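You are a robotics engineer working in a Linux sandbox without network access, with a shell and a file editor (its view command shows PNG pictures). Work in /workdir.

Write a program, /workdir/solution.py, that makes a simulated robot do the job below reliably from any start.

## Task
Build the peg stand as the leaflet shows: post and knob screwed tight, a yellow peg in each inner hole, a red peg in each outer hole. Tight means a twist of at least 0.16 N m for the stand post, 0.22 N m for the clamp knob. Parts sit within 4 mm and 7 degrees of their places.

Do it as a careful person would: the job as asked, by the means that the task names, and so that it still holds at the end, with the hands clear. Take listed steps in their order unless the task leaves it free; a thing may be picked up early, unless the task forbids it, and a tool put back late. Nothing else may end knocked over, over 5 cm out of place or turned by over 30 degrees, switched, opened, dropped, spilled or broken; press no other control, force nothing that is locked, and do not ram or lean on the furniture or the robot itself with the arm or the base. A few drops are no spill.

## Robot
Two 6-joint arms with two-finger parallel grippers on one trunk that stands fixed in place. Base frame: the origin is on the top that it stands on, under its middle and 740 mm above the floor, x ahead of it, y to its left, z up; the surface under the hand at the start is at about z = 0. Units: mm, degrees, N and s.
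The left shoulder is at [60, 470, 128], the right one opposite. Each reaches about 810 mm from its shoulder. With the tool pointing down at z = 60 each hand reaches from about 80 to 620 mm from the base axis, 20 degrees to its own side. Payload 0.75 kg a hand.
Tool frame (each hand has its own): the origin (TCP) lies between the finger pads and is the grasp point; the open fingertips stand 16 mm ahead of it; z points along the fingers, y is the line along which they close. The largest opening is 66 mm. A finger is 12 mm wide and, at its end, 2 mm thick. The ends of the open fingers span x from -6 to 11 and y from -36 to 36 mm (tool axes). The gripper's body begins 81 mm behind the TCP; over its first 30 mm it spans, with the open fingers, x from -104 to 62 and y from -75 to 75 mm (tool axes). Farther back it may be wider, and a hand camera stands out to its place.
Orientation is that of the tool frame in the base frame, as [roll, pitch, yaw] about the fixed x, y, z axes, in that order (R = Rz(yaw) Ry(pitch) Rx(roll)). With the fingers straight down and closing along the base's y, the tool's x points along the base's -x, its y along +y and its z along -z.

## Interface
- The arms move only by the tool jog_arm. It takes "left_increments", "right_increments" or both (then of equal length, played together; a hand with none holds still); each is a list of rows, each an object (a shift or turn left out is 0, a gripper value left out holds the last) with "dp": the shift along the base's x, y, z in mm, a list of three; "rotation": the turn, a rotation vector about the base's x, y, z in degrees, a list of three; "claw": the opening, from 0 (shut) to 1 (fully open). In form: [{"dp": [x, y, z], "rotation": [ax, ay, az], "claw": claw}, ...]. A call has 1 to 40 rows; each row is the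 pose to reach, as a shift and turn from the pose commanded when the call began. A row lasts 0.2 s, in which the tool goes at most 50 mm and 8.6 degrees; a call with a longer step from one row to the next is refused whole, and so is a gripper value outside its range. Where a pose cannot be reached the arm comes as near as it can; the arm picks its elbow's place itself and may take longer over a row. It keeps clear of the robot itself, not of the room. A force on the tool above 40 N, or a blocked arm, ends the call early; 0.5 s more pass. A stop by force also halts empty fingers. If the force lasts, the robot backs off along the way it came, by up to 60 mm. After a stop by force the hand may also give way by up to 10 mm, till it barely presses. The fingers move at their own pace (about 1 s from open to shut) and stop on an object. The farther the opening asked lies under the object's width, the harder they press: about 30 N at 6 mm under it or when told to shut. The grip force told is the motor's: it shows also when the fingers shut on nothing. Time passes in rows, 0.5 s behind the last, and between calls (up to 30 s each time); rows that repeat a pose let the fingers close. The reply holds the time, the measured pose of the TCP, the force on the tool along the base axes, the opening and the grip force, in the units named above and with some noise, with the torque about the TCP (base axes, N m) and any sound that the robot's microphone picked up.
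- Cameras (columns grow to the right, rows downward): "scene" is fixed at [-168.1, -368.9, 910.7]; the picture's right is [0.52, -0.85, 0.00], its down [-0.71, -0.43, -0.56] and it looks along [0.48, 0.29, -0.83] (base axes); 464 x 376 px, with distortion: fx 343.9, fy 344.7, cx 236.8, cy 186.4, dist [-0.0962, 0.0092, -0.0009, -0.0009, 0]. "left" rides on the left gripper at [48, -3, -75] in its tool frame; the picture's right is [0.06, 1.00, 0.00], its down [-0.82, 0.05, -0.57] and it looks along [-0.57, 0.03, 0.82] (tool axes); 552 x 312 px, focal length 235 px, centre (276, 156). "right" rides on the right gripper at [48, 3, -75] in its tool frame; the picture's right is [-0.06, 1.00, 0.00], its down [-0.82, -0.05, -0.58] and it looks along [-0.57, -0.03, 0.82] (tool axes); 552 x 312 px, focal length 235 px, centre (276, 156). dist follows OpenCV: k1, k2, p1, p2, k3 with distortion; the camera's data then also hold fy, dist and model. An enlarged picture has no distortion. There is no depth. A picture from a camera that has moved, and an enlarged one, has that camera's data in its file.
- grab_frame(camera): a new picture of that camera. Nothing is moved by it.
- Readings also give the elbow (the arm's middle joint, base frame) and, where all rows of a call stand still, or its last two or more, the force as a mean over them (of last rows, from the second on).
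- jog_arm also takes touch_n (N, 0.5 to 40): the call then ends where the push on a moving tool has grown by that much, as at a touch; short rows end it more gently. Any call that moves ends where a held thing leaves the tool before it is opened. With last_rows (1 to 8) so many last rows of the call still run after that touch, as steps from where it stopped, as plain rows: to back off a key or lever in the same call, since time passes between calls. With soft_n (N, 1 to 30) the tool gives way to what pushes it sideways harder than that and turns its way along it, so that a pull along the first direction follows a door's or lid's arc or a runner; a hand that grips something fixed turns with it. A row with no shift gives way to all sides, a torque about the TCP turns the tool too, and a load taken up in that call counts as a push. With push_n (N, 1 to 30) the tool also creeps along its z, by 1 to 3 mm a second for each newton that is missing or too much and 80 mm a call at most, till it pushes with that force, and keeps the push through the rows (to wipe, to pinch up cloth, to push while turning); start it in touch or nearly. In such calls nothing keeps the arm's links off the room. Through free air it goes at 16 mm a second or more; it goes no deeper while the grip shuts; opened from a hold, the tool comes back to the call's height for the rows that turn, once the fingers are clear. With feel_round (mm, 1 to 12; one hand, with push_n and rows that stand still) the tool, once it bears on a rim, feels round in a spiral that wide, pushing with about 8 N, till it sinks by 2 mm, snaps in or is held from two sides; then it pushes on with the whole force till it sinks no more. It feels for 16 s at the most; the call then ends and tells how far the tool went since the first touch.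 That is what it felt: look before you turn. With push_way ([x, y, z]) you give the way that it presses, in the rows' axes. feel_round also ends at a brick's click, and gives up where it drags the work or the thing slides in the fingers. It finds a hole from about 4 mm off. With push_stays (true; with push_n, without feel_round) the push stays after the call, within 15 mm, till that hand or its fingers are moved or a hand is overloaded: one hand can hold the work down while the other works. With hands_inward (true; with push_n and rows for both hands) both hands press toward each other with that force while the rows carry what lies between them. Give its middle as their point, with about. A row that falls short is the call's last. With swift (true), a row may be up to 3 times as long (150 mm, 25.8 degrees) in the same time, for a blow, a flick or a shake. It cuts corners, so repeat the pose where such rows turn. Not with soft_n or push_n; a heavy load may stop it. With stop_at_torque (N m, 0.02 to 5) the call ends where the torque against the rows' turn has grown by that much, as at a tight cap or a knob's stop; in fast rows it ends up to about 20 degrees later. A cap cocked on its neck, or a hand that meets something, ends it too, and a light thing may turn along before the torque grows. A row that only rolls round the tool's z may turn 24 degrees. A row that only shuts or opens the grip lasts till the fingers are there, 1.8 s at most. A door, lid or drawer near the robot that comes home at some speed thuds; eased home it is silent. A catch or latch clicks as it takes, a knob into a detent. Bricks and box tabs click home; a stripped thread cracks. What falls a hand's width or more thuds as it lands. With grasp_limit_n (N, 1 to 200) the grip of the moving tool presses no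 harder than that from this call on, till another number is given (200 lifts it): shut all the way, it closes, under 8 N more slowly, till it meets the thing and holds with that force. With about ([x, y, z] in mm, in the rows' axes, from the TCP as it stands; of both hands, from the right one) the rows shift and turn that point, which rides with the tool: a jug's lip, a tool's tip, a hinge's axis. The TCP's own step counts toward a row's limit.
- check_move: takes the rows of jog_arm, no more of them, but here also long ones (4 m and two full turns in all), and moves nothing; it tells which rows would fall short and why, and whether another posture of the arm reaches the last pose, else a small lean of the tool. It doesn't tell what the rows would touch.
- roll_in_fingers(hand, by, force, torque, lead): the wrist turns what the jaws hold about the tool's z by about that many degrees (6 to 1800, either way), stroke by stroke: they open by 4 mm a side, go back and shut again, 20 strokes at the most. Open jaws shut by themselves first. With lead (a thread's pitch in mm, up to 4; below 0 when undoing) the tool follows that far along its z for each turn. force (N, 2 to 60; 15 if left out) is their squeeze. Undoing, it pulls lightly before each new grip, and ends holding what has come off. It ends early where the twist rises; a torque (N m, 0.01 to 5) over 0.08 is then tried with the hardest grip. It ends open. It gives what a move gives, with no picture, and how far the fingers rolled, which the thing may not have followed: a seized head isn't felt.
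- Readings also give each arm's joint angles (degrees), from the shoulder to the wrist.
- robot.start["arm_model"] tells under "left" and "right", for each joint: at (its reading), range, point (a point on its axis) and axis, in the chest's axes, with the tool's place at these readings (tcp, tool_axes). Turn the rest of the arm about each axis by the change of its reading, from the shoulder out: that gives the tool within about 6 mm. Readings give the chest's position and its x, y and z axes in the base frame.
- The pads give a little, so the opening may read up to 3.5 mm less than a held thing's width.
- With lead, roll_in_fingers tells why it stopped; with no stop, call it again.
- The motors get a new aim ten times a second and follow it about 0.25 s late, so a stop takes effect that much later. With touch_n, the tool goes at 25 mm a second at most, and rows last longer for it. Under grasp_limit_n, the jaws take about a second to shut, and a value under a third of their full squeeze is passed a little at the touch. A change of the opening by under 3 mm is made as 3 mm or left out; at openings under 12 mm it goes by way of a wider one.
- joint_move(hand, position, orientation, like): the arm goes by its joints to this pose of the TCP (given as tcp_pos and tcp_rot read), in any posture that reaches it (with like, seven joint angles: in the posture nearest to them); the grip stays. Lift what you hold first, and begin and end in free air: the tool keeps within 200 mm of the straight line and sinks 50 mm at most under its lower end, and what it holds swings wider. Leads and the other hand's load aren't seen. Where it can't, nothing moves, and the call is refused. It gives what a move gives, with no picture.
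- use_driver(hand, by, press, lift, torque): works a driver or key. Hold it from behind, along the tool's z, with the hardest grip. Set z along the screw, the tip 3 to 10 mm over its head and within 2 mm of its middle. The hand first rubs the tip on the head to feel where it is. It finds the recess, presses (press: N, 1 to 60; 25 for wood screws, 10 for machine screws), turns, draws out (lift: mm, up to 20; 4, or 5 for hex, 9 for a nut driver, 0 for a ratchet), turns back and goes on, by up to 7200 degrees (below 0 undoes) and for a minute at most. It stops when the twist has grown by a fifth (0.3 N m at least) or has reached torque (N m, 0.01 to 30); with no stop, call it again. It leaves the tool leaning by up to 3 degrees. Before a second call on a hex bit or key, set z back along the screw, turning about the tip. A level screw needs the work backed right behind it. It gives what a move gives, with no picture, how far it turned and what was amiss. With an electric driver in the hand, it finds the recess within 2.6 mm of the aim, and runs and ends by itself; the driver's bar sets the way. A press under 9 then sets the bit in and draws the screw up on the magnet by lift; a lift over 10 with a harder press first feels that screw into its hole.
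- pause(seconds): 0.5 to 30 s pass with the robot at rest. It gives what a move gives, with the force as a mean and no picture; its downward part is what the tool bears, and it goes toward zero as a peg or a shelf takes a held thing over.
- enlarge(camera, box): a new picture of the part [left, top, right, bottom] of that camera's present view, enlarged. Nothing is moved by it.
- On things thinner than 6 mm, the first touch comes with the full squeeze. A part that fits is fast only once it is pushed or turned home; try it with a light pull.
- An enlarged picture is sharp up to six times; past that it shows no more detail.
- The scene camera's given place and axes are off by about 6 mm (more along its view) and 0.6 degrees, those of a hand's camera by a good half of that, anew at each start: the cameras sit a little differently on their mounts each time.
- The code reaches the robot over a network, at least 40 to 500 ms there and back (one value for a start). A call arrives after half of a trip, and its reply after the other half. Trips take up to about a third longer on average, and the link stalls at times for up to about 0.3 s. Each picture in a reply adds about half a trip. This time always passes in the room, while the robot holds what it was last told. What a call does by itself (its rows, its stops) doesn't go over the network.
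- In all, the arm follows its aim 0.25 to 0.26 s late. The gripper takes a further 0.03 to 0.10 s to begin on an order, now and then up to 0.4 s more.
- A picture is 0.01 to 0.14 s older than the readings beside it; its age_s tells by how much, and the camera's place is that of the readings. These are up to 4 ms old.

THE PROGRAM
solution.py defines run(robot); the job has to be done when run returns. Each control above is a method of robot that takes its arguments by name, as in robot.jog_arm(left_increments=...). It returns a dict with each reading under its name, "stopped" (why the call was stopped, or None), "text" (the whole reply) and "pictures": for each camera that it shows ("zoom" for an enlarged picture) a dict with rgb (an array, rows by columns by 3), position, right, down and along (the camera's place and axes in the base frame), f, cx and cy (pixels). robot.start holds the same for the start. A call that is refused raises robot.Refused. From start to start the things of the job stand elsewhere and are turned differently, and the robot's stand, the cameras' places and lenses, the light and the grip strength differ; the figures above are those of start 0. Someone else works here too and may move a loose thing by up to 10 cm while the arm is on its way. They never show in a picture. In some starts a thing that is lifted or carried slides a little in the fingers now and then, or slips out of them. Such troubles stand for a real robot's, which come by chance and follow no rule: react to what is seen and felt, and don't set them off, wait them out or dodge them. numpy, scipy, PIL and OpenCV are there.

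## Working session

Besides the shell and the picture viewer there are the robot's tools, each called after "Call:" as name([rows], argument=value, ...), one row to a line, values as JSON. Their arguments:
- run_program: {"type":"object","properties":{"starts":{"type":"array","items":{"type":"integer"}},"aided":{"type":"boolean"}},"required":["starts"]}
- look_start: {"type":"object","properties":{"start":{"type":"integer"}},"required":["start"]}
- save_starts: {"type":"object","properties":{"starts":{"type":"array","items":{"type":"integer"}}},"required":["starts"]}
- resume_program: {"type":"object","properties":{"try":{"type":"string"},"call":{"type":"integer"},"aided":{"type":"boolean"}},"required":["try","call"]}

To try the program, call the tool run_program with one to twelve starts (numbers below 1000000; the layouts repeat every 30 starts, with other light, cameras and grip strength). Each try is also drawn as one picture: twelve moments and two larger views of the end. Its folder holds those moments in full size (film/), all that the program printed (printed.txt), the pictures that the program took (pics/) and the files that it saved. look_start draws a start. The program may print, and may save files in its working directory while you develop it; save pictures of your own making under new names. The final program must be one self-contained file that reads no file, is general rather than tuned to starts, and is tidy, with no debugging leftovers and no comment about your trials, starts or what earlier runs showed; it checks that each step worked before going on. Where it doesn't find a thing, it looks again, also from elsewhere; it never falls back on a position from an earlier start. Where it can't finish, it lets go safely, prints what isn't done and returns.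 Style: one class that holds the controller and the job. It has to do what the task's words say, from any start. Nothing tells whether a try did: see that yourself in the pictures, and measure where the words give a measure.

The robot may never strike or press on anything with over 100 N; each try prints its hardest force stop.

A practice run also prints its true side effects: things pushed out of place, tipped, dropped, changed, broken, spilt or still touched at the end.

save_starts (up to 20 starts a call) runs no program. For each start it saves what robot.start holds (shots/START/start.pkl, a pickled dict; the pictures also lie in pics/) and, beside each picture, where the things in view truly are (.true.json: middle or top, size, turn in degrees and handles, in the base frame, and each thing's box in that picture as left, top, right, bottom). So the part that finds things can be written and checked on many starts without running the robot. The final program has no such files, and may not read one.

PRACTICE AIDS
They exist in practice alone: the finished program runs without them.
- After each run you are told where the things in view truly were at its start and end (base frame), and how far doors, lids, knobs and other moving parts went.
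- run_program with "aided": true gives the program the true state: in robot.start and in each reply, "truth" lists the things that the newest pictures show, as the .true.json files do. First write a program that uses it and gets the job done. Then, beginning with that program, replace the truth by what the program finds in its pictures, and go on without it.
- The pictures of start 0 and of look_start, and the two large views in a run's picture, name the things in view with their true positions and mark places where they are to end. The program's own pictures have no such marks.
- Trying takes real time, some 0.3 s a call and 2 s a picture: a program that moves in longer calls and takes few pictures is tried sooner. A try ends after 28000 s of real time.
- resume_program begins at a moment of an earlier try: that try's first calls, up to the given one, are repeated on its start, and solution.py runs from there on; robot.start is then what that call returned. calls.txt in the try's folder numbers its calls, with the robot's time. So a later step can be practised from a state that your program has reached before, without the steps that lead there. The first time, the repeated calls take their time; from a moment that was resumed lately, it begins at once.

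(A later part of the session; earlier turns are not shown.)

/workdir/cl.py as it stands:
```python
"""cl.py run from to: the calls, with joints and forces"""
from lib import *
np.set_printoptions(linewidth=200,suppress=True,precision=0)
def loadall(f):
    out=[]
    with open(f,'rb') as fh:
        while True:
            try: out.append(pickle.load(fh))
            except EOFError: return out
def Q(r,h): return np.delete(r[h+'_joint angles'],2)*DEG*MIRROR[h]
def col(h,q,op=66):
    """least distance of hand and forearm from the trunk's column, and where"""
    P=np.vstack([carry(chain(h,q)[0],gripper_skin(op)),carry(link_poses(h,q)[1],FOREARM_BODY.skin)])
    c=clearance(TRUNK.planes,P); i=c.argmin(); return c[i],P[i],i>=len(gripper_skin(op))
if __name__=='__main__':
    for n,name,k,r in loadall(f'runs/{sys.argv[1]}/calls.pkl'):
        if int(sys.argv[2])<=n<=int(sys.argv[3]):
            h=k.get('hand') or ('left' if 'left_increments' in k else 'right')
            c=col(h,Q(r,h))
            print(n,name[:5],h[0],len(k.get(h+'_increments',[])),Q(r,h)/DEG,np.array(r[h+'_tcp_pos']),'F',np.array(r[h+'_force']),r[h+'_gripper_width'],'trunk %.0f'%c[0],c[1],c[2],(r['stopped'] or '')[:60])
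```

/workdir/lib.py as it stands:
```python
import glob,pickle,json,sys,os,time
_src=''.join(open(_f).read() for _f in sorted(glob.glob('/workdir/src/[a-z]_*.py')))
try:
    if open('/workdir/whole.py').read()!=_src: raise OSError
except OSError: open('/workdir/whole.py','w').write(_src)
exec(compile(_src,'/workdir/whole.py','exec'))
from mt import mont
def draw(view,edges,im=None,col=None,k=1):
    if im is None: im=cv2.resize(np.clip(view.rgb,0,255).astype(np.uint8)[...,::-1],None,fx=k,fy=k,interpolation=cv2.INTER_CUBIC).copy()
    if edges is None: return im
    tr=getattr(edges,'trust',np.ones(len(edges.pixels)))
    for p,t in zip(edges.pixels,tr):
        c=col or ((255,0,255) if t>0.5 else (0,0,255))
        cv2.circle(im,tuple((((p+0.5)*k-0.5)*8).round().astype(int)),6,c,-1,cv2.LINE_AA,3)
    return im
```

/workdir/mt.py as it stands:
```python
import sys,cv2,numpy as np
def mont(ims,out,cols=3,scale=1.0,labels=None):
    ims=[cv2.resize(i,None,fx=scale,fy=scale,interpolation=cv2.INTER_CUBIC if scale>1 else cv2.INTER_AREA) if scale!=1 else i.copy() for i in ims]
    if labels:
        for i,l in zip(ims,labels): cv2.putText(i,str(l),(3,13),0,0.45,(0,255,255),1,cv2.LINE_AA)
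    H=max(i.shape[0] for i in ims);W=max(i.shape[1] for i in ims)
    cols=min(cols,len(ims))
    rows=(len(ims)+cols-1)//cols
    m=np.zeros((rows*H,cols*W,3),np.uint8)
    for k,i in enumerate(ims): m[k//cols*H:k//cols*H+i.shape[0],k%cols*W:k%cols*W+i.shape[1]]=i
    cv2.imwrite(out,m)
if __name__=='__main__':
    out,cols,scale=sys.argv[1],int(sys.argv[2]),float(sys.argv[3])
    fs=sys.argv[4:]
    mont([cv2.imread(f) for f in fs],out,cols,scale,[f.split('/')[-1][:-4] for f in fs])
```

```bash
cd /workdir && python cl.py 038_start82 234 241; ls runs/038_start82/ runs/038_start82/film | head -60; python mt.py v/m.png 2 1 runs/038_start82/o/0235.jpg runs/038_start82/o/0237.jpg runs/038_start82/o/0242.jpg runs/038_start82/o/0249.jpg; ls -la v/m.png; grep -n "^\[238" runs/038_start82/log.txt | cut -c1-500
```

```text
234 jog_a l 13 [-35.  -6. 127.  -1.  64. 147.] [277. 316.  81.] F [ 4. -4. -0.] 42.9 trunk 107 [181. 342. 171.] False 
236 jog_a l 5 [-34.  -2. 130.  -2.  57. 148.] [276. 315.  47.] F [-2.  0. 13.] 42.6 trunk 102 [180. 342. 138.] False 
238 jog_a l 6 [-34.  -3. 131.  -2.  57. 148.] [276. 315.  47.] F [ 1. -1.  2.] 42.6 trunk 101 [180. 343. 137.] False stopped in row 5 (left hand): the force on the tool passed i
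239 jog_a l 1 [-34.  -3. 131.  -2.  57. 148.] [275. 316.  47.] F [-3.  3.  1.] 0.0 trunk 101 [179. 343. 137.] False 
240 jog_a l 1 [-34.  -3. 131.  -2.  57. 148.] [277. 319.  47.] F [-0.  5.  0.] 41.8 trunk 100 [180. 345. 138.] False 
241 jog_a l 6 [-34.  -7. 126.  -1.  66. 147.] [282. 316.  90.] F [-0. -0. -5.] 42.6 trunk 111 [185. 343. 179.] False 
runs/038_start82/:
calls.pkl
calls.txt
ck_01.pkl
ck_02.pkl
ck_03.pkl
ck_04.pkl
ck_05.pkl
ck_06.pkl
ck_07.pkl
ck_08.pkl
ck_09.pkl
ck_10.pkl
ck_11.pkl
ck_12.pkl
ck_13.pkl
film
film.png
leads.pkl
log.txt
o
pics
printed.txt
sights.pkl
solution.py

runs/038_start82/film:
00_0s.png
01_23s.png
02_61s.png
03_89s.png
04_117s.png
05_153s.png
06_185s.png
07_229s.png
08_295s.png
09_369s.png
10_436s.png
11_518s.png
-rw-r--r-- 1 agent agent 864860 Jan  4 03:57 v/m.png
287:[238 429s]   <jog_arm> stopped in row 5 (left hand): the force on the tool passed its limit at 58 N (the readings are from after the stop); the commanded pose is now the measured one stopped in row 5 (left hand): the force on the tool passed its limit at 58 N (the readings are from after the stop); the commanded pose is now the measured one
288:[238 429s]    glide l [ -1.1   1.  -21. ] err [ 0.8 -0.7 20.7] [-0.3 -0.1 -0.4] F [ 1.3 -0.8  2.3] 
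```

View /workdir/v/m.png

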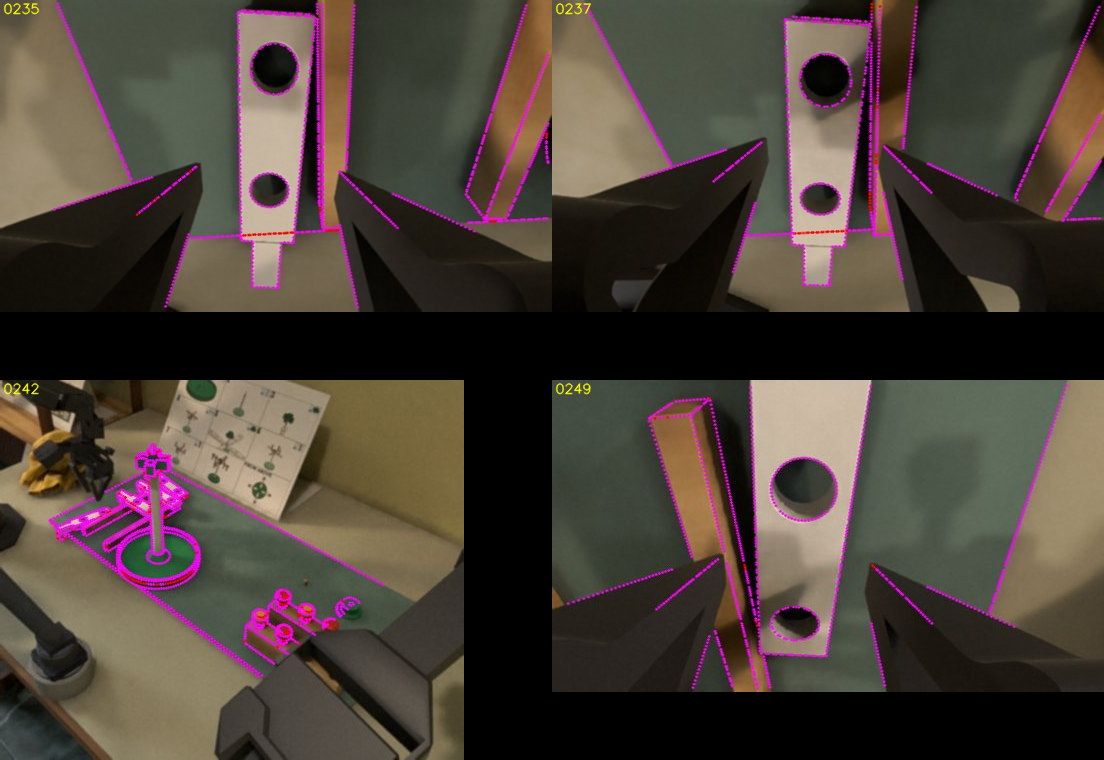

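```bash
cd /workdir && cat src/b_shape.py; grep -n "def gap_to" -A22 src/*.py; grep -n "def cloud" -A6 src/*.py; grep -n "def clearance" -A8 src/*.py
```

```text
# ---------------------------------------------------------------- solid models

def block(x0, x1, y0, y1, z0, z1):
    return np.array(list(itertools.product((x0, x1), (y0, y1), (z0, z1))), float)


def ring(radius, z, count, centre=(0, 0)):
    a = np.arange(count) * 2 * math.pi / count
    return np.c_[centre[0] + radius * np.cos(a), centre[1] + radius * np.sin(a), np.full(count, float(z))]


def faces(corners):
    """The planes n.p + d <= 0 that bound the convex hull of these points."""
    planes = ConvexHull(corners).equations
    return planes[np.unique(planes.round(4), axis=0, return_index=True)[1]]


def stack_faces(solids):
    planes = [faces(s) for s in solids]
    most = max(map(len, planes))
    return np.array([np.vstack([p, np.repeat(p[:1], most - len(p), 0)]) for p in planes], np.float32)


def clearance(planes, points):
    """How far each point lies outside the nearest solid (a lower bound; negative inside)."""
    points = np.asarray(points, np.float32)
    return (planes[..., :3] @ points.T + planes[..., 3:]).max(1).min(0)


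def ray_entry(planes, eye, points, shrink=0.0):
    """Where the rays from eye (0) through points (1) first enter a solid; inf where they miss."""
    slope = planes[..., :3] @ np.asarray(points - eye, np.float32).T
    slope[slope == 0] = 1e-9
    t = -(planes[..., :3] @ np.asarray(eye, np.float32) + planes[..., 3] + np.float32(shrink))[..., None] / slope
    enter = np.where(slope < 0, t, -np.inf).max(1)
    leave = np.where(slope > 0, t, np.inf).min(1)
    return np.where((enter < leave) & (leave > 0), enter, np.inf).min(0)


def block_edges(blocks, pockets):
    """Points and directions along the real creases of a union of blocks less pockets."""
    solid = stack_faces(blocks)
    hollow = stack_faces(pockets) if pockets else None
    points, ways = [], []
    for corners in blocks + pockets:
        for i, j in itertools.combinations(range(8), 2):
            if i ^ j not in (1, 2, 4):
                continue
            a, b = corners[i], corners[j]
            count = max(2, int(norm(b - a)))
            p = a + np.outer((np.arange(count) + 0.5) / count, b - a)
            u, v = (unit(corners[i ^ bit] - a) for bit in (1, 2, 4) if bit != i ^ j)
            filled = 0
            for su, sv in itertools.product((-0.05, 0.05), repeat=2):
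                probe = p + su * u + sv * v
                inside = clearance(solid, probe) < 0
                filled = filled + (inside if hollow is None else inside & (clearance(hollow, probe) > 0))
            points.append(p[filled % 2 == 1])
            ways.append(np.tile(unit(b - a), (len(points[-1]), 1)))
    return points, ways


def skin(solids, step):
    """Points all over the surfaces of convex solids, about a step apart."""
    points = []
    for corners in solids:
        for triangle in corners[ConvexHull(corners).simplices]:
            count = 1 + int(np.linalg.norm(triangle - np.roll(triangle, 1, 0), axis=1).max() / (0.7 * step))
            weights = np.array([(i, j, count - i - j) for i in range(count + 1) for j in range(count + 1 - i)])
            points.append(weights @ triangle / count)
    points = np.vstack([*solids, *points])
    return points[np.unique((points / step).round(), axis=0, return_index=True)[1]]


def body(solids):
    """A thing made of convex solids."""
    corners = np.vstack(solids)
    return Record(solids=solids, planes=stack_faces(solids), corners=corners,
                  middle=(corners.min(0) + corners.max(0)) / 2, radius=norm(np.ptp(corners, axis=0)) / 2)


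def shape(tint, profile=(), blocks=(), pockets=(), circles=(), walls=(), slack=0.12):
    """A body with edges: blocks, a turned profile of (radius, z) about its z axis, marked circles, and plain walls."""
    blocks, pockets = list(blocks), list(pockets)
    drums = [(a, b) for a, b in zip(profile, profile[1:]) if b[1] > a[1]]
    points, ways = block_edges(blocks, pockets) if blocks else ([], [])
    for radius, z, *centre in [*profile, *circles]:
        centre = np.array(centre or (0, 0))
        points.append(ring(radius, z, max(12, int(6.3 * radius)), centre))
        ways.append(unit(np.cross(Z, points[-1] - [*centre, z])))
    model = body(blocks + [np.vstack([ring(*a, 20), ring(*b, 20)]) for a, b in drums] + list(walls))
    model.tint, model.drums, model.points, model.ways = np.float32(tint), drums, np.vstack(points), np.vstack(ways)
    model.slack = slack
    return model


GREEN, WHITE, RED, YELLOW = (-1, 1, 0), (0.2, 0.3, 0.5), (1, -1, 0), (0.5, 0.5, -1)
WOOD, BLACK = (1, 0, -0.7), (-0.33,) * 3
QUARTERS = [spin(Z, k * math.pi / 2) for k in range(4)]
PEG_HEAD = [(6.3, 45), (8.15, 50), (8.15, 61.4), (12.5, 61.4), (12.5, 72.2), (9.2, 76)]
PEG_CLIP = [block(-4.5, 4.5, -6.5, 6.5, 8.5, 46), block(-4.5, 4.5, -6.5, 6.5, 0, 8.5) * ([[1, 0.54, 1], [1, 1, 1]] * 4)]
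FOOT_RADIUS, DISH_RADIUS, STEEL_RADIUS = 85, 81, 4
RIM = np.array([ring(radius, z, 24) for radius in (DISH_RADIUS + 0.7, FOOT_RADIUS) for z in (12, 21.7)])
SHAPES = {
    "foot": shape(GREEN, [(FOOT_RADIUS, 0), (FOOT_RADIUS, 12), (24, 12), (12, 26), (3.6, 26), (3.6, 40)], slack=0.25,
                  circles=[(FOOT_RADIUS, 21.7), (DISH_RADIUS, 21.7), (DISH_RADIUS, 12)],
                  walls=[RIM[:, [i - 1, i]].reshape(-1, 3) for i in range(24)]),
    "post": shape(WHITE, [(11.2, 0), (11.2, 192), (16.3, 198), (16.3, 200), (3.05, 200), (3.05, 245.5), (2.2, 246.5)]),
    "hub": shape(GREEN, [(10.4, 21.6), (10.4, 34)], circles=[(4.4, 34), (4.4, 0)],
                 blocks=[carry(Q, block(-29, 29, -8.5, 8.5, 0, 22)) for Q in QUARTERS[:2]],
                 pockets=[carry(Q, block(11.8, 25.4, -5.4, 5.4, 4, 22)) for Q in QUARTERS]),
    "knob": shape(GREEN, [(24.2, 0.2), (24.2, 4.1), (15.9, 4.1), (15.9, 19.6)], circles=[(4.2, 19.6), (4.2, 0.2)]),
    "arm": shape(WHITE, circles=[(8.9, z, x, 0) for z in (-0.3, -11.6) for x in (63, 115)],
                 blocks=[block(33, 133, -13.5, 13.5, -11.6, -0.3), block(0, 33, -7.4, 7.4, -11.6, -0.3),
                         block(0, 12.9, -5.1, 5.1, -29.6, -11.6)]),
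    "red": shape(RED, PEG_HEAD, PEG_CLIP),
    "yellow": shape(YELLOW, PEG_HEAD, PEG_CLIP),
}
for _model in SHAPES.values():
    _model.skin = np.vstack([skin(_model.solids, max(5.0, _model.radius / 16)), _model.points[::5]])

PALM = [block(-36, 36, -75, 75, -135, -81), block(-104, -36, -28, 28, -135, -81), block(30, 62, -16, 16, -112, -66),
        block(-36, 36, -36, 36, -235, -135)]
FINGERTIP = np.array([2.0, 0.0, 16.0])
HAND_EXTREMES = np.array([(0, -75, -76, 1), (0, 75, -76, 1), (-104, 0, -76, 1), (62, 0, -61, 1), (2, 0, 16.5, 1)])
FOREARM_BODY, UPPER_ARM_BODY = body([block(-36, 36, -36, 36, -20, 300)]), body([block(-40, 50, -40, 40, -40, 330)])
FOREARM_BODY.skin = skin(FOREARM_BODY.solids, 15.0)
TRUNK = body([np.vstack([ring(45, 0, 12), ring(45, 500, 12, (-60, 0))]),
              *(np.vstack([ring(95, 0, 12, (60, y)), ring(70, 170, 12, (60, y))]) for y in (-470, 470))])
TRUNK.skin = skin(TRUNK.solids, 20.0)
MAT_TOP, CELL, ELBOW_RADIUS = 8.0, 30.0, 55.0

# The workplace in the frame of the mat: what is fixed on the mat, what stands round it, and the walls.
MAT_SIZE, TABLE_SIZE = np.array([170.5, 380.5]), np.array([410.0, 680.0])
MAT = shape((-1, 0.3, 0.3), blocks=[block(*np.outer(MAT_SIZE, (-1, 1)).flat, 0, MAT_TOP - 0.5)], slack=1.5)
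RAILS = [shape(WOOD, blocks=[block(-150, 69.5, y - 5, y + 5, MAT_TOP, 29.5)], slack=1.0) for y in (202, 278.5)]
RACKS = [shape(WOOD, blocks=[block(x - 15, x + 15, -354, -172, MAT_TOP, 54)], slack=1.0) for x in (-57.7, -122.5)]
CHOCK = body([block(55, 65, -170, -160, MAT_TOP, 24)])
LEAFLET = body([np.array([(x, y, z) for x, z in ((185, 0), (245, 285), (400, 285), (400, 0)) for y in (-10, 420)], float)])
CLOTH = body([block(-140, 90, 440, 650, 0, 120)])
FURNITURE = np.vstack([*(skin(model.solids, 6) for model in (*RAILS, *RACKS, CHOCK)), skin(LEAFLET.solids + CLOTH.solids, 20),
                       MAT.points[MAT.points[:, 2] > 7][::6]])


def taper(opening, side, sections):
    """A piece of one finger in the tool's frame, from its cross sections {z: (x range, y range past the opening)}."""
    return np.array([[sections[z][0][i], side * (opening / 2 + sections[z][1][j]), z]
                     for i in (0, 1) for j in (0, 1) for z in sections])


@functools.lru_cache(maxsize=None)
def gripper(opening):
    """The models of a hand at this opening: its fingers' ends with their edges, the rest, and all of it."""
    tip, middle, root = ((-3.0, 7.0), (-0.1, 1.55)), ((-24, 19), (5.8, 28.5)), ((-28, 26), (3, 40))
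    fingers = [taper(opening, side, {-44: middle, 16: tip}) for side in (1, -1)]
    tips = [shape(BLACK, blocks=[finger]) for finger in fingers]
    for model in tips:
        shown = model.points[:, 2] > -25
        model.points, model.ways = model.points[shown], model.ways[shown]
    roots = [taper(opening, side, {-81: root, -42: (middle[0], root[1])}) for side in (1, -1)]
    ends = [taper(opening, side, {-44: middle, 16: ((-4.0, 9.0), tip[1])}) for side in (1, -1)]
    return Record(tips=tips, ends=body(ends), bulk=body(roots + PALM), fingers=body(fingers + roots),
                  body=body(fingers + roots + PALM))


@functools.lru_cache(maxsize=None)
def gripper_skin(opening):
    return skin(gripper(opening).body.solids, 10.0)


def ground(points):
    """The height of the mat or the table under points in the mat's frame."""
    return MAT_TOP * (np.abs(points[..., :2]) < MAT_SIZE).all(-1)


def cloud(points):
    """Points sorted into cells, so that the far ones can be passed over."""
    cells = np.floor(points / CELL).astype(int)
    _, first, cell = np.unique(cells @ [1, 1000, 1000000], return_index=True, return_inverse=True)
    return Record(points=points, cell=cell, centres=(cells[first] + 0.5) * CELL)


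def gap_to(planes, T, obstacles, limit):
    """The clearance, up to a limit, between solids at T and a cloud."""
    back = inverse(T)
    near = clearance(planes, carry(back, obstacles.centres)) < limit + 0.87 * CELL
    if not near.any():
        return limit
    return min(limit, float(clearance(planes, carry(back, obstacles.points[near[obstacles.cell]])).min()))
src/b_shape.py:185:def gap_to(planes, T, obstacles, limit):
src/b_shape.py-186-    """The clearance, up to a limit, between solids at T and a cloud."""
src/b_shape.py-187-    back = inverse(T)
src/b_shape.py-188-    near = clearance(planes, carry(back, obstacles.centres)) < limit + 0.87 * CELL
src/b_shape.py-189-    if not near.any():
src/b_shape.py-190-        return limit
src/b_shape.py-191-    return min(limit, float(clearance(planes, carry(back, obstacles.points[near[obstacles.cell]])).min()))
src/b_shape.py:178:def cloud(points):
src/b_shape.py-179-    """Points sorted into cells, so that the far ones can be passed over."""
src/b_shape.py-180-    cells = np.floor(points / CELL).astype(int)
src/b_shape.py-181-    _, first, cell = np.unique(cells @ [1, 1000, 1000000], return_index=True, return_inverse=True)
src/b_shape.py-182-    return Record(points=points, cell=cell, centres=(cells[first] + 0.5) * CELL)
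src/b_shape.py-183-
src/b_shape.py-184-
src/b_shape.py:26:def clearance(planes, points):
src/b_shape.py-27-    """How far each point lies outside the nearest solid (a lower bound; negative inside)."""
src/b_shape.py-28-    points = np.asarray(points, np.float32)
src/b_shape.py-29-    return (planes[..., :3] @ points.T + planes[..., 3:]).max(1).min(0)
src/b_shape.py-30-
src/b_shape.py-31-
src/b_shape.py-32-def ray_entry(planes, eye, points, shrink=0.0):
src/b_shape.py-33-    """Where the rays from eye (0) through points (1) first enter a solid; inf where they miss."""
src/b_shape.py-34-    slope = planes[..., :3] @ np.asarray(points - eye, np.float32).T
```

```bash
cd /workdir && ./lg 038_start77 451 530 200 | grep -E "STEP|travel|TROUBLE|glide|foot true" | head -60; ./lg 038_start77 679 712 200 | grep -vE " see |true"
```

```text
[451 792s] STEP slide_stand ('right', 480)
[453 800s] travel r park [7.9 -26.2 93.4 1.4 114.1 6.5] calls 2 miss 2.9 cpu 0.1
[457 809s] travel l approach [-27.3 24.1 100. -58.2 83.9 -51.7] calls 3 miss 3.2 cpu 0.3
[460 812s] glide l [-18.6 -22.8 -18.8] err [0.3 -0.5 0.1] [-0.4 -0.2 -0.2] F [1.1 0.4 2.8] 
[462 815s] glide l [-11.9 -11.6 -10.7] err [0.1 0.2 0.1] [-0.1 -0.2 -0.2] F [1.1 -0.3 3.3] 
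[464 820s] glide l [-44.7 -105.1 2.] err [13.3 9. -5.1] [1. 0.1 1.6] F [-1.5 12.2 -3.8] push
[465 821s] glide l [-13.3 -9. 5.1] err [-8.1 -1.4 -5.] [0.9 -0. -0.8] F [0.3 3.1 -12.3] push
[466 822s] glide l [8.1 1.4 5.] err [3.2 3.7 -5.] [0.8 -0.1 0.3] F [-1.1 -0.5 -11.] push
[467 824s] glide l [0. 0. 0.] err [0.4 -0.4 -0.3] [0.2 0. 0.1] F [-1.1 -0.1 -1.8] 
[469 827s] glide l [31. 34.1 30.] err [1. 0.7 -0.1] [0.3 0.4 0.4] F [-1. -0.6 -4.2] 
[471 827s] STEP slide_stand ('right', 480)
[479 840s] travel l approach [-87.1 9.5 129.7 -75.4 -41.3 -134.9] calls 7 miss 4.6 cpu 0.7
[482 844s] glide l [22.9 -20.6 -15.1] err [0.7 -0.3 -1.6] [0.2 -0.2 0.1] F [-1.9 6.1 2.2] 
[484 846s] glide l [12.8 -12.2 -7.6] err [-0.4 -0.1 -0.2] [0.2 0.4 -0.2] F [-1.6 5.7 3.2] 
[486 849s] glide l [-9.6 -19.9 2.] err [9.4 8.8 -2.2] [0.6 -0.2 1.9] F [-0.1 19.8 3.] push
[487 850s] glide l [-9.4 -8.8 2.2] err [8.2 5.9 -2.2] [0.4 -0.3 1.4] F [2.1 14.3 1.9] push
[488 851s] glide l [-8.2 -5.9 2.2] err [7.6 5.1 -2.4] [0.5 -0.1 1.2] F [7.1 8.4 -8.4] push
[489 852s] glide l [-7.6 -5.1 2.4] err [-7.9 -2.2 -2.2] [0.4 0.1 -1.3] F [4.2 2.1 -8.1] push
[490 853s] glide l [0. 0. 0.] err [-2.9 -1.3 -0.5] [-0.1 -0. -0.5] F [-2.5 -1.6 1.] 
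[492 857s] glide l [-35.3 34.3 24.6] err [-1.6 0.4 -2.4] [0. 0.5 0.6] F [0.9 -7. -3.4] 
[494 857s] STEP slide_stand ('right', 480)
[496 860s] travel l approach [-89.9 11.6 126. -77.8 -41.3 -132.5] calls 1 miss 3.9 cpu 0.0
[499 864s] glide l [23.3 -21.4 -17.] err [1.8 1.1 0.6] [-0. 0.2 0.1] F [-1.7 6. 2.2] 
[501 866s] glide l [11. -14. -9.2] err [-0.5 -0.8 -0.8] [-0.2 0. 0.4] F [-1.7 5.9 2.4] 
[503 869s] glide l [10.1 2.6 2.] err [-9.7 -2.7 -2.] [0.4 -0.1 -1.4] F [-5.9 -10.1 -8.5] push
[504 870s] glide l [9.7 2.7 2.] err [-9.1 -2.4 -2.1] [0.4 -0.1 -1.2] F [-6.2 -1.6 -9.9] push
[505 871s] glide l [9.1 2.4 2.1] err [17.7 7.4 -1.4] [0.1 0.1 2.2] F [-0.4 -3.9 -10.1] push
[506 872s] glide l [-17.7 -7.4 1.4] err [10.8 5.3 -1.8] [0.4 0.1 1.6] F [7.1 1.1 -10.2] push
[507 874s] glide l [0. 0. 0.] err [-0.1 0. -0.2] [-0. -0. 0.] F [1.5 0.3 -1.9] 
[509 877s] glide l [-36.6 32.9 24.6] err [0.3 -0.6 0.9] [-0.3 -0.2 0.3] F [2.1 -6.9 -4.6] 
[511 877s] STEP slide_stand ('right', 480)
[513 881s] travel l approach [-87. 11.3 126.5 -76.7 -40.6 -133.] calls 1 miss 4.5 cpu 0.0
[516 884s] glide l [21.5 -21.6 -13.7] err [-0.5 0.5 0.7] [-0.1 -0. -0.2] F [-0.5 5.5 2.2] 
[518 887s] glide l [14.1 -12.6 -9.5] err [0.2 -0.2 -0.2] [-0.2 -0.2 -0.1] F [-1.7 5.6 2.3] 
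[520 889s] glide l [-10.2 -5.2 2.] err [9.9 5.2 -1.8] [0.5 -0.6 0.6] F [5.4 9. -0.9] push
[521 890s] glide l [-9.9 -5.2 1.8] err [9.4 5.2 -1.7] [0.7 -0.4 0.9] F [7. 2.7 -7.2] push
[522 892s] glide l [-9.4 -5.2 1.7] err [7.1 3.8 -1.7] [0.7 -0.4 0.6] F [7.2 4.8 -8.3] push
[523 893s] glide l [-7.1 -3.8 1.7] err [-2.1 -0.2 -1.8] [0.6 -0.2 -0.6] F [5.9 5.1 -5.5] push
[524 894s] glide l [0. 0. 0.] err [0. -0.1 -0.2] [-0.1 -0.2 -0.3] F [-2.4 -0.6 0.1] 
[526 897s] glide l [-36.3 33.3 24.5] err [-2.1 -0.5 -0.9] [0.1 0.1 -0.5] F [1.5 -6.9 -4.2] 
[528 897s] STEP fit_part ('yellow',)
[679 1158s] STEP fit_part ('red',)
[679 1158s] PICK red 2 right cost 0.5 w 25 T [-1.8 -6.6 76.2] tilt 60
[680 1166s] <jog_arm> None hardest press of base, trunk or arm so far: 31 N
[681 1170s] <jog_arm> None hardest press of base, trunk or arm so far: 31 N
[681 1170s] travel l park [8.6 -24.2 99.9 -2.2 104.8 9.7] calls 2 miss 2.5 cpu 0.1
[682 1170s] <jog_arm> None hardest press of base, trunk or arm so far: 31 N
[682 1170s] jaws r 41.0 -> 41.3 0.0
[683 1173s] <jog_arm> None hardest press of base, trunk or arm so far: 31 N
[684 1174s] <joint_move> None hardest press of base, trunk or arm so far: 31 N
[685 1175s] <joint_move> None hardest press of base, trunk or arm so far: 31 N
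[686 1176s] <joint_move> None hardest press of base, trunk or arm so far: 31 N
[687 1178s] <joint_move> None hardest press of base, trunk or arm so far: 31 N
[688 1179s] <joint_move> None hardest press of base, trunk or arm so far: 31 N
[689 1180s] <joint_move> None hardest press of base, trunk or arm so far: 31 N
[690 1181s] <joint_move> None hardest press of base, trunk or arm so far: 31 N
[691 1182s] <joint_move> None hardest press of base, trunk or arm so far: 31 N
[691 1182s] travel r pick [6.8 -14.3 153.2 -93.5 -53.3 -132.7] calls 9 miss 2.3 cpu 0.1
[693 1185s] <jog_arm> None hardest press of base, trunk or arm so far: 31 N
[693 1185s] glide r [5.3 31. -17.9] err [-2.7 -0.8 -1.2] [-0.1 0.6 0.1] F [-5.5 -3.7 2.6] 
[695 1187s] <jog_arm> None hardest press of base, trunk or arm so far: 31 N
[695 1187s] glide r [6.7 17.2 -8.1] err [-0.6 0.1 -0.2] [-0.2 -0. 0.1] F [-4.4 -3.9 2.5] 
[696 1188s] <jog_arm> None hardest press of base, trunk or arm so far: 31 N
[696 1188s] jaws r 0 -> 23.4 33.5
[697 1191s] <jog_arm> None hardest press of base, trunk or arm so far: 31 N
[697 1191s] glide r [0. 0. 60.] err [-0.7 -0.1 -1.1] [-0.1 0.5 0.1] F [-0.2 0.4 -5.] 
[698 1191s] picked, slip [0.4 1.8 -0.3] [0.8 -1.8 -0.5]
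[698 1191s] INSERT red 2 right arm 3 0 cost 1.0
[699 1192s] <joint_move> None hardest press of base, trunk or arm so far: 31 N
[700 1193s] <joint_move> None hardest press of base, trunk or arm so far: 31 N
[701 1193s] REFUSED joint_move it found no way there; nothing moved
[702 1193s] REFUSED joint_move it found no way there; nothing moved
[703 1193s] REFUSED joint_move it found no way there; nothing moved
[703 1193s] TROUBLE no free way for the right hand ['fit_part', 'insert', 'insert', 'travel', 'travel']
[704 1195s] <jog_arm> None hardest press of base, trunk or arm so far: 31 N
[704 1195s] jaws r 0 -> 23.1 33.1
[706 1195s] STEP fit_part ('red',)
[706 1195s] INSERT red 2 right arm 2 0 cost 0.9
[707 1195s] REFUSED joint_move it found no way there; nothing moved
[708 1195s] REFUSED joint_move it found no way there; nothing moved
[709 1195s] REFUSED joint_move it found no way there; nothing moved
[709 1195s] TROUBLE no free way for the right hand ['fit_part', 'insert', 'insert', 'travel', 'travel']
[710 1198s] <jog_arm> None hardest press of base, trunk or arm so far: 31 N
[710 1198s] jaws r 0 -> 23.1 32.9
[712 1198s] STEP fit_part ('red',)
[712 1198s] INSERT red 2 right arm 4 0 cost 0.9
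```

```bash
cd /workdir && ./lg 038_start77 776 823 250 | grep -vE " see |true"; python cl.py 038_start77 786 823
```

```text
[776 1309s] STEP fit_part ('red',)
[776 1309s] PICK red 4 right cost 0.9 w 25 T [-1.8 -6.6 76.2] tilt 60
[777 1315s] <jog_arm> None hardest press of base, trunk or arm so far: 31 N
[777 1315s] travel l park [8.8 -24.2 99.7 -2.3 105.2 9.9] calls 1 miss 5.3 cpu 0.1
[778 1316s] <jog_arm> None hardest press of base, trunk or arm so far: 31 N
[778 1316s] jaws r 41.0 -> 41.3 0.0
[779 1318s] <jog_arm> None hardest press of base, trunk or arm so far: 31 N
[780 1319s] <joint_move> None hardest press of base, trunk or arm so far: 31 N
[781 1320s] <joint_move> None hardest press of base, trunk or arm so far: 31 N
[782 1322s] <joint_move> None hardest press of base, trunk or arm so far: 31 N
[783 1323s] <joint_move> None hardest press of base, trunk or arm so far: 31 N
[784 1324s] <joint_move> None hardest press of base, trunk or arm so far: 31 N
[785 1325s] <joint_move> None hardest press of base, trunk or arm so far: 31 N
[786 1325s] REFUSED joint_move it found no way there; nothing moved
[787 1327s] <jog_arm> None right hand out of reach, approached as far as the arm can: row 6 (row 6: the arm would meet the robot's body; short by 11.0 mm and 2.0 degrees) | hardest press of base, trunk or arm so far: 31 N
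[787 1327s] travel r pick [12.3 -30.5 164.3 -94. -49.5 -125.9] calls 9 miss 28.8 cpu 0.3
[789 1330s] <jog_arm> None hardest press of base, trunk or arm so far: 31 N
[789 1330s] glide r [-2.2 26.7 -23.4] err [-1.9 0.3 -1.] [-0.2 0.2 0.7] F [2.4 -1.2 4.1] 
[791 1331s] <jog_arm> None hardest press of base, trunk or arm so far: 31 N
[791 1331s] glide r [6.9 15.7 -8.9] err [-0.8 -2.1 -1.6] [-0.3 -0.1 -0.1] F [-3.9 -3.6 1.5] 
[792 1333s] <jog_arm> None hardest press of base, trunk or arm so far: 31 N
[792 1333s] glide r [0.8 2.1 1.6] err [-0.1 1.2 0.2] [0.3 0.6 -0.3] F [-3.8 -3.6 -0.2] 
[793 1334s] <jog_arm> None hardest press of base, trunk or arm so far: 31 N
[793 1334s] jaws r 0 -> 23.1 32.4
[794 1336s] <jog_arm> None the right upper arm leant on something, up to 20 N | hardest press of base, trunk or arm so far: 31 N
[794 1336s] glide r [0. 0. 60.] err [1.1 -1. -7.7] [-0.6 1.1 -0.6] F [11.8 8.4 -13.3] 
[795 1336s] picked, slip [0.5 1.9 0.4] [0.8 0.4 -0.8]
[795 1336s] INSERT red 4 right arm 3 0 cost 0.6
[796 1338s] <joint_move> None the right upper arm leant on something, up to 22 N | hardest press of base, trunk or arm so far: 31 N
[797 1338s] <joint_move> None hardest press of base, trunk or arm so far: 31 N
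[798 1338s] REFUSED joint_move it found no way there; nothing moved
[799 1341s] <jog_arm> None hardest press of base, trunk or arm so far: 31 N
[800 1341s] REFUSED joint_move it found no way there; nothing moved
[801 1341s] REFUSED joint_move it found no way there; nothing moved
[801 1341s] TROUBLE no free way for the right hand ['fit_part', 'insert', 'insert', 'travel', 'travel']
[802 1342s] <jog_arm> None hardest press of base, trunk or arm so far: 31 N
[802 1342s] jaws r 0 -> 23.1 32.6
[804 1342s] STEP fit_part ('red',)
[804 1342s] INSERT red 4 right arm 2 0 cost 0.4
[805 1342s] REFUSED joint_move it found no way there; nothing moved
[806 1342s] REFUSED joint_move it found no way there; nothing moved
[807 1342s] REFUSED joint_move it found no way there; nothing moved
[807 1342s] TROUBLE no free way for the right hand ['fit_part', 'insert', 'insert', 'travel', 'travel']
[808 1344s] <jog_arm> None hardest press of base, trunk or arm so far: 31 N
[808 1344s] jaws r 0 -> 23.1 33.1
[810 1344s] STEP fit_part ('red',)
[810 1344s] INSERT red 4 right arm 2 0 cost 0.4
[811 1344s] REFUSED joint_move it found no way there; nothing moved
[812 1348s] <jog_arm> None hardest press of base, trunk or arm so far: 31 N
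[813 1350s] <joint_move> None the right upper arm leant on something, up to 13 N | hardest press of base, trunk or arm so far: 31 N
[814 1351s] <joint_move> None the right upper arm leant on something, up to 30 N | hardest press of base, trunk or arm so far: 31 N
[815 1352s] <joint_move> None the right upper arm leant on something, up to 44 N | hardest press of base, trunk or arm so far: 43 N
[816 1353s] <joint_move> stopped (right hand): the arm was blocked (upper arm on something outside); the commanded pose is now the measured one the right upper arm leant on something, up to 46 N | hardest press of base, trunk or arm so far: 45 N | st
[816 1353s] TROUBLE the right arm was stopped on its way ['fit_part', 'insert', 'insert', 'travel', 'travel', '<genexpr>', 'swing']
[817 1354s] <jog_arm> None the right upper arm leant on something, up to 6 N | hardest press of base, trunk or arm so far: 45 N
[817 1354s] jaws r 0 -> 23.1 32.9
[819 1354s] STEP fit_part ('red',)
[819 1354s] INSERT red 4 right arm 2 0 cost 0.4
[820 1357s] <jog_arm> stopped in row 6 (right hand): the arm was blocked (upper arm on something outside); the commanded pose is now the measured one the right upper arm leant on something, up to 41 N | hardest press of base, trunk or arm so far: 45 
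[820 1357s] TROUBLE the right arm was stopped on its way ['fit_part', 'insert', 'insert', 'travel', 'travel', '<genexpr>', 'swing']
[821 1358s] <jog_arm> None hardest press of base, trunk or arm so far: 45 N
[821 1358s] jaws r 0 -> 23.1 33.0
[823 1358s] STEP fit_part ('red',)
787 jog_a r 6 [  14.  -31.  163.  -93.  -48. -126.] [ 234. -277.  117.] F [7. 2. 0.] 41.3 trunk 14 [ 138. -450.  181.] False 
789 jog_a r 5 [  26.  -22.  165.  -72.  -40. -141.] [ 230. -250.   92.] F [ 2. -1.  4.] 41.3 trunk 1 [ 125. -445.  171.] False 
791 jog_a r 5 [  31.  -16.  163.  -62.  -38. -150.] [ 236. -237.   81.] F [-4. -4.  2.] 41.3 trunk 7 [ 128. -434.  165.] False 
792 jog_a r 3 [  32.  -16.  163.  -61.  -39. -149.] [ 237. -234.   83.] F [-4. -4. -0.] 41.3 trunk 9 [ 129. -432.  166.] False 
793 jog_a r 1 [  32.  -16.  162.  -62.  -38. -148.] [ 237. -233.   84.] F [-3. -2.  0.] 23.1 trunk 10 [ 131. -431.  167.] False 
794 jog_a r 8 [  32.  -30.  157.  -89.  -33. -114.] [ 238. -232.  137.] F [ 12.   8. -13.] 23.1 trunk 42 [ 138. -412.  212.] False 
796 joint r 0 [ 32. -25. 145. -72. -19. -85.] [ 333. -225.  200.] F [-4. -5. -2.] 23.1 trunk 83 [ 186. -404.  253.] False 
797 joint r 0 [ 33. -23. 141. -65. -14. -77.] [ 359. -226.  219.] F [-4. -5. -2.] 23.1 trunk 93 [ 193. -392.  261.] False 
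799 jog_a r 6 [ 28. -24. 145. -65. -13. -62.] [ 364. -260.  189.] F [5. 4. 1.] 23.1 trunk 74 [ 179. -405.  243.] False 
802 jog_a r 1 [ 28. -24. 145. -65. -13. -62.] [ 364. -261.  189.] F [5. 4. 2.] 23.1 trunk 74 [ 179. -406.  242.] False 
808 jog_a r 1 [ 28. -24. 145. -65. -13. -62.] [ 364. -261.  189.] F [5. 4. 2.] 23.1 trunk 74 [ 179. -406.  242.] False 
812 jog_a r 10 [ 30. -30. 134. -36. -36. -71.] [ 347. -222.  400.] F [ 1. -2. -4.] 23.1 trunk 123 [ 195. -375.  293.] False 
813 joint r 0 [ 33. -29. 128. -18. -15. -33.] [ 387. -238.  396.] F [-3. -6. -5.] 23.1 trunk 151 [ 210. -383.  321.] False 
814 joint r 0 [ 36. -28. 119.   7.  14.  19.] [ 385. -228.  367.] F [ 0. -7. -5.] 23.1 trunk 191 [ 261. -345.  361.] False 
815 joint r 0 [ 37. -28. 115.  16.  26.  43.] [ 363. -213.  358.] F [  3. -12.  -4.] 23.1 trunk 193 [ 255. -327.  333.] False 
816 joint r 0 [ 37. -27. 114.  17.  28.  48.] [ 358. -209.  356.] F [-1. -1. -0.] 23.1 trunk 192 [ 247. -320.  335.] False stopped (right hand): the arm was blocked (upper arm on some
817 jog_a r 1 [ 37. -27. 114.  17.  28.  48.] [ 358. -209.  356.] F [-2.  1.  0.] 23.1 trunk 192 [ 247. -320.  335.] False 
820 jog_a r 20 [ 40. -26. 111.  19.  33.  63.] [ 340. -186.  364.] F [4. 4. 5.] 23.1 trunk 197 [ 222. -291.  352.] False stopped in row 6 (right hand): the arm was blocked (upper ar
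821 jog_a r 1 [ 40. -26. 111.  19.  33.  62.] [ 341. -186.  363.] F [4. 5. 5.] 23.1 trunk 197 [ 222. -292.  351.] False 
```

```bash
cd /workdir && grep -h -c "hardest press" runs/038*/log.txt | tr '\n' ' '; echo; grep -H -E "leant|outside|would meet|out of reach" runs/0*/log.txt | sed -E 's/runs.//; s/log.txt//; s/\| hardest.*//' | cut -c1-210 | grep -v "^038_start77.:.\(79\|81\|82\)" | tail -50; ls runs/038_start77/film
```

```text
0 0 0 0 0 0 0 0 0 0 183 0 
014_start12/:[214 300s]   <jog_arm> stopped in row 4 (right hand): the arm was blocked (upper arm on something outside); the commanded pose is now the measured one the right upper arm leant on something, up to 
036_start68/:[451 839s]   <jog_arm> None left hand out of reach, approached as far as the arm can: row 2 (row 2: the arm would meet the robot's body; short by 4.0 mm and 7.0 degrees)
036_start77/:[475 836s]   <jog_arm> None left hand out of reach, approached as far as the arm can: row 7 (row 7: the arm would meet the robot's body; short by 11.0 mm and 0.0 degrees)
038_start77/:[547 932s]   <jog_arm> None the right upper arm leant on something, up to 25 N
038_start77/:[548 934s]   <jog_arm> None the right upper arm leant on something, up to 32 N 
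038_start77/:[787 1327s]   <jog_arm> None right hand out of reach, approached as far as the arm can: row 6 (row 6: the arm would meet the robot's body; short by 11.0 mm and 2.0 degrees) 
00_0s.png
01_39s.png
02_102s.png
03_145s.png
04_204s.png
05_333s.png
06_458s.png
07_705s.png
08_825s.png
09_967s.png
10_1192s.png
11_1358s.png
```

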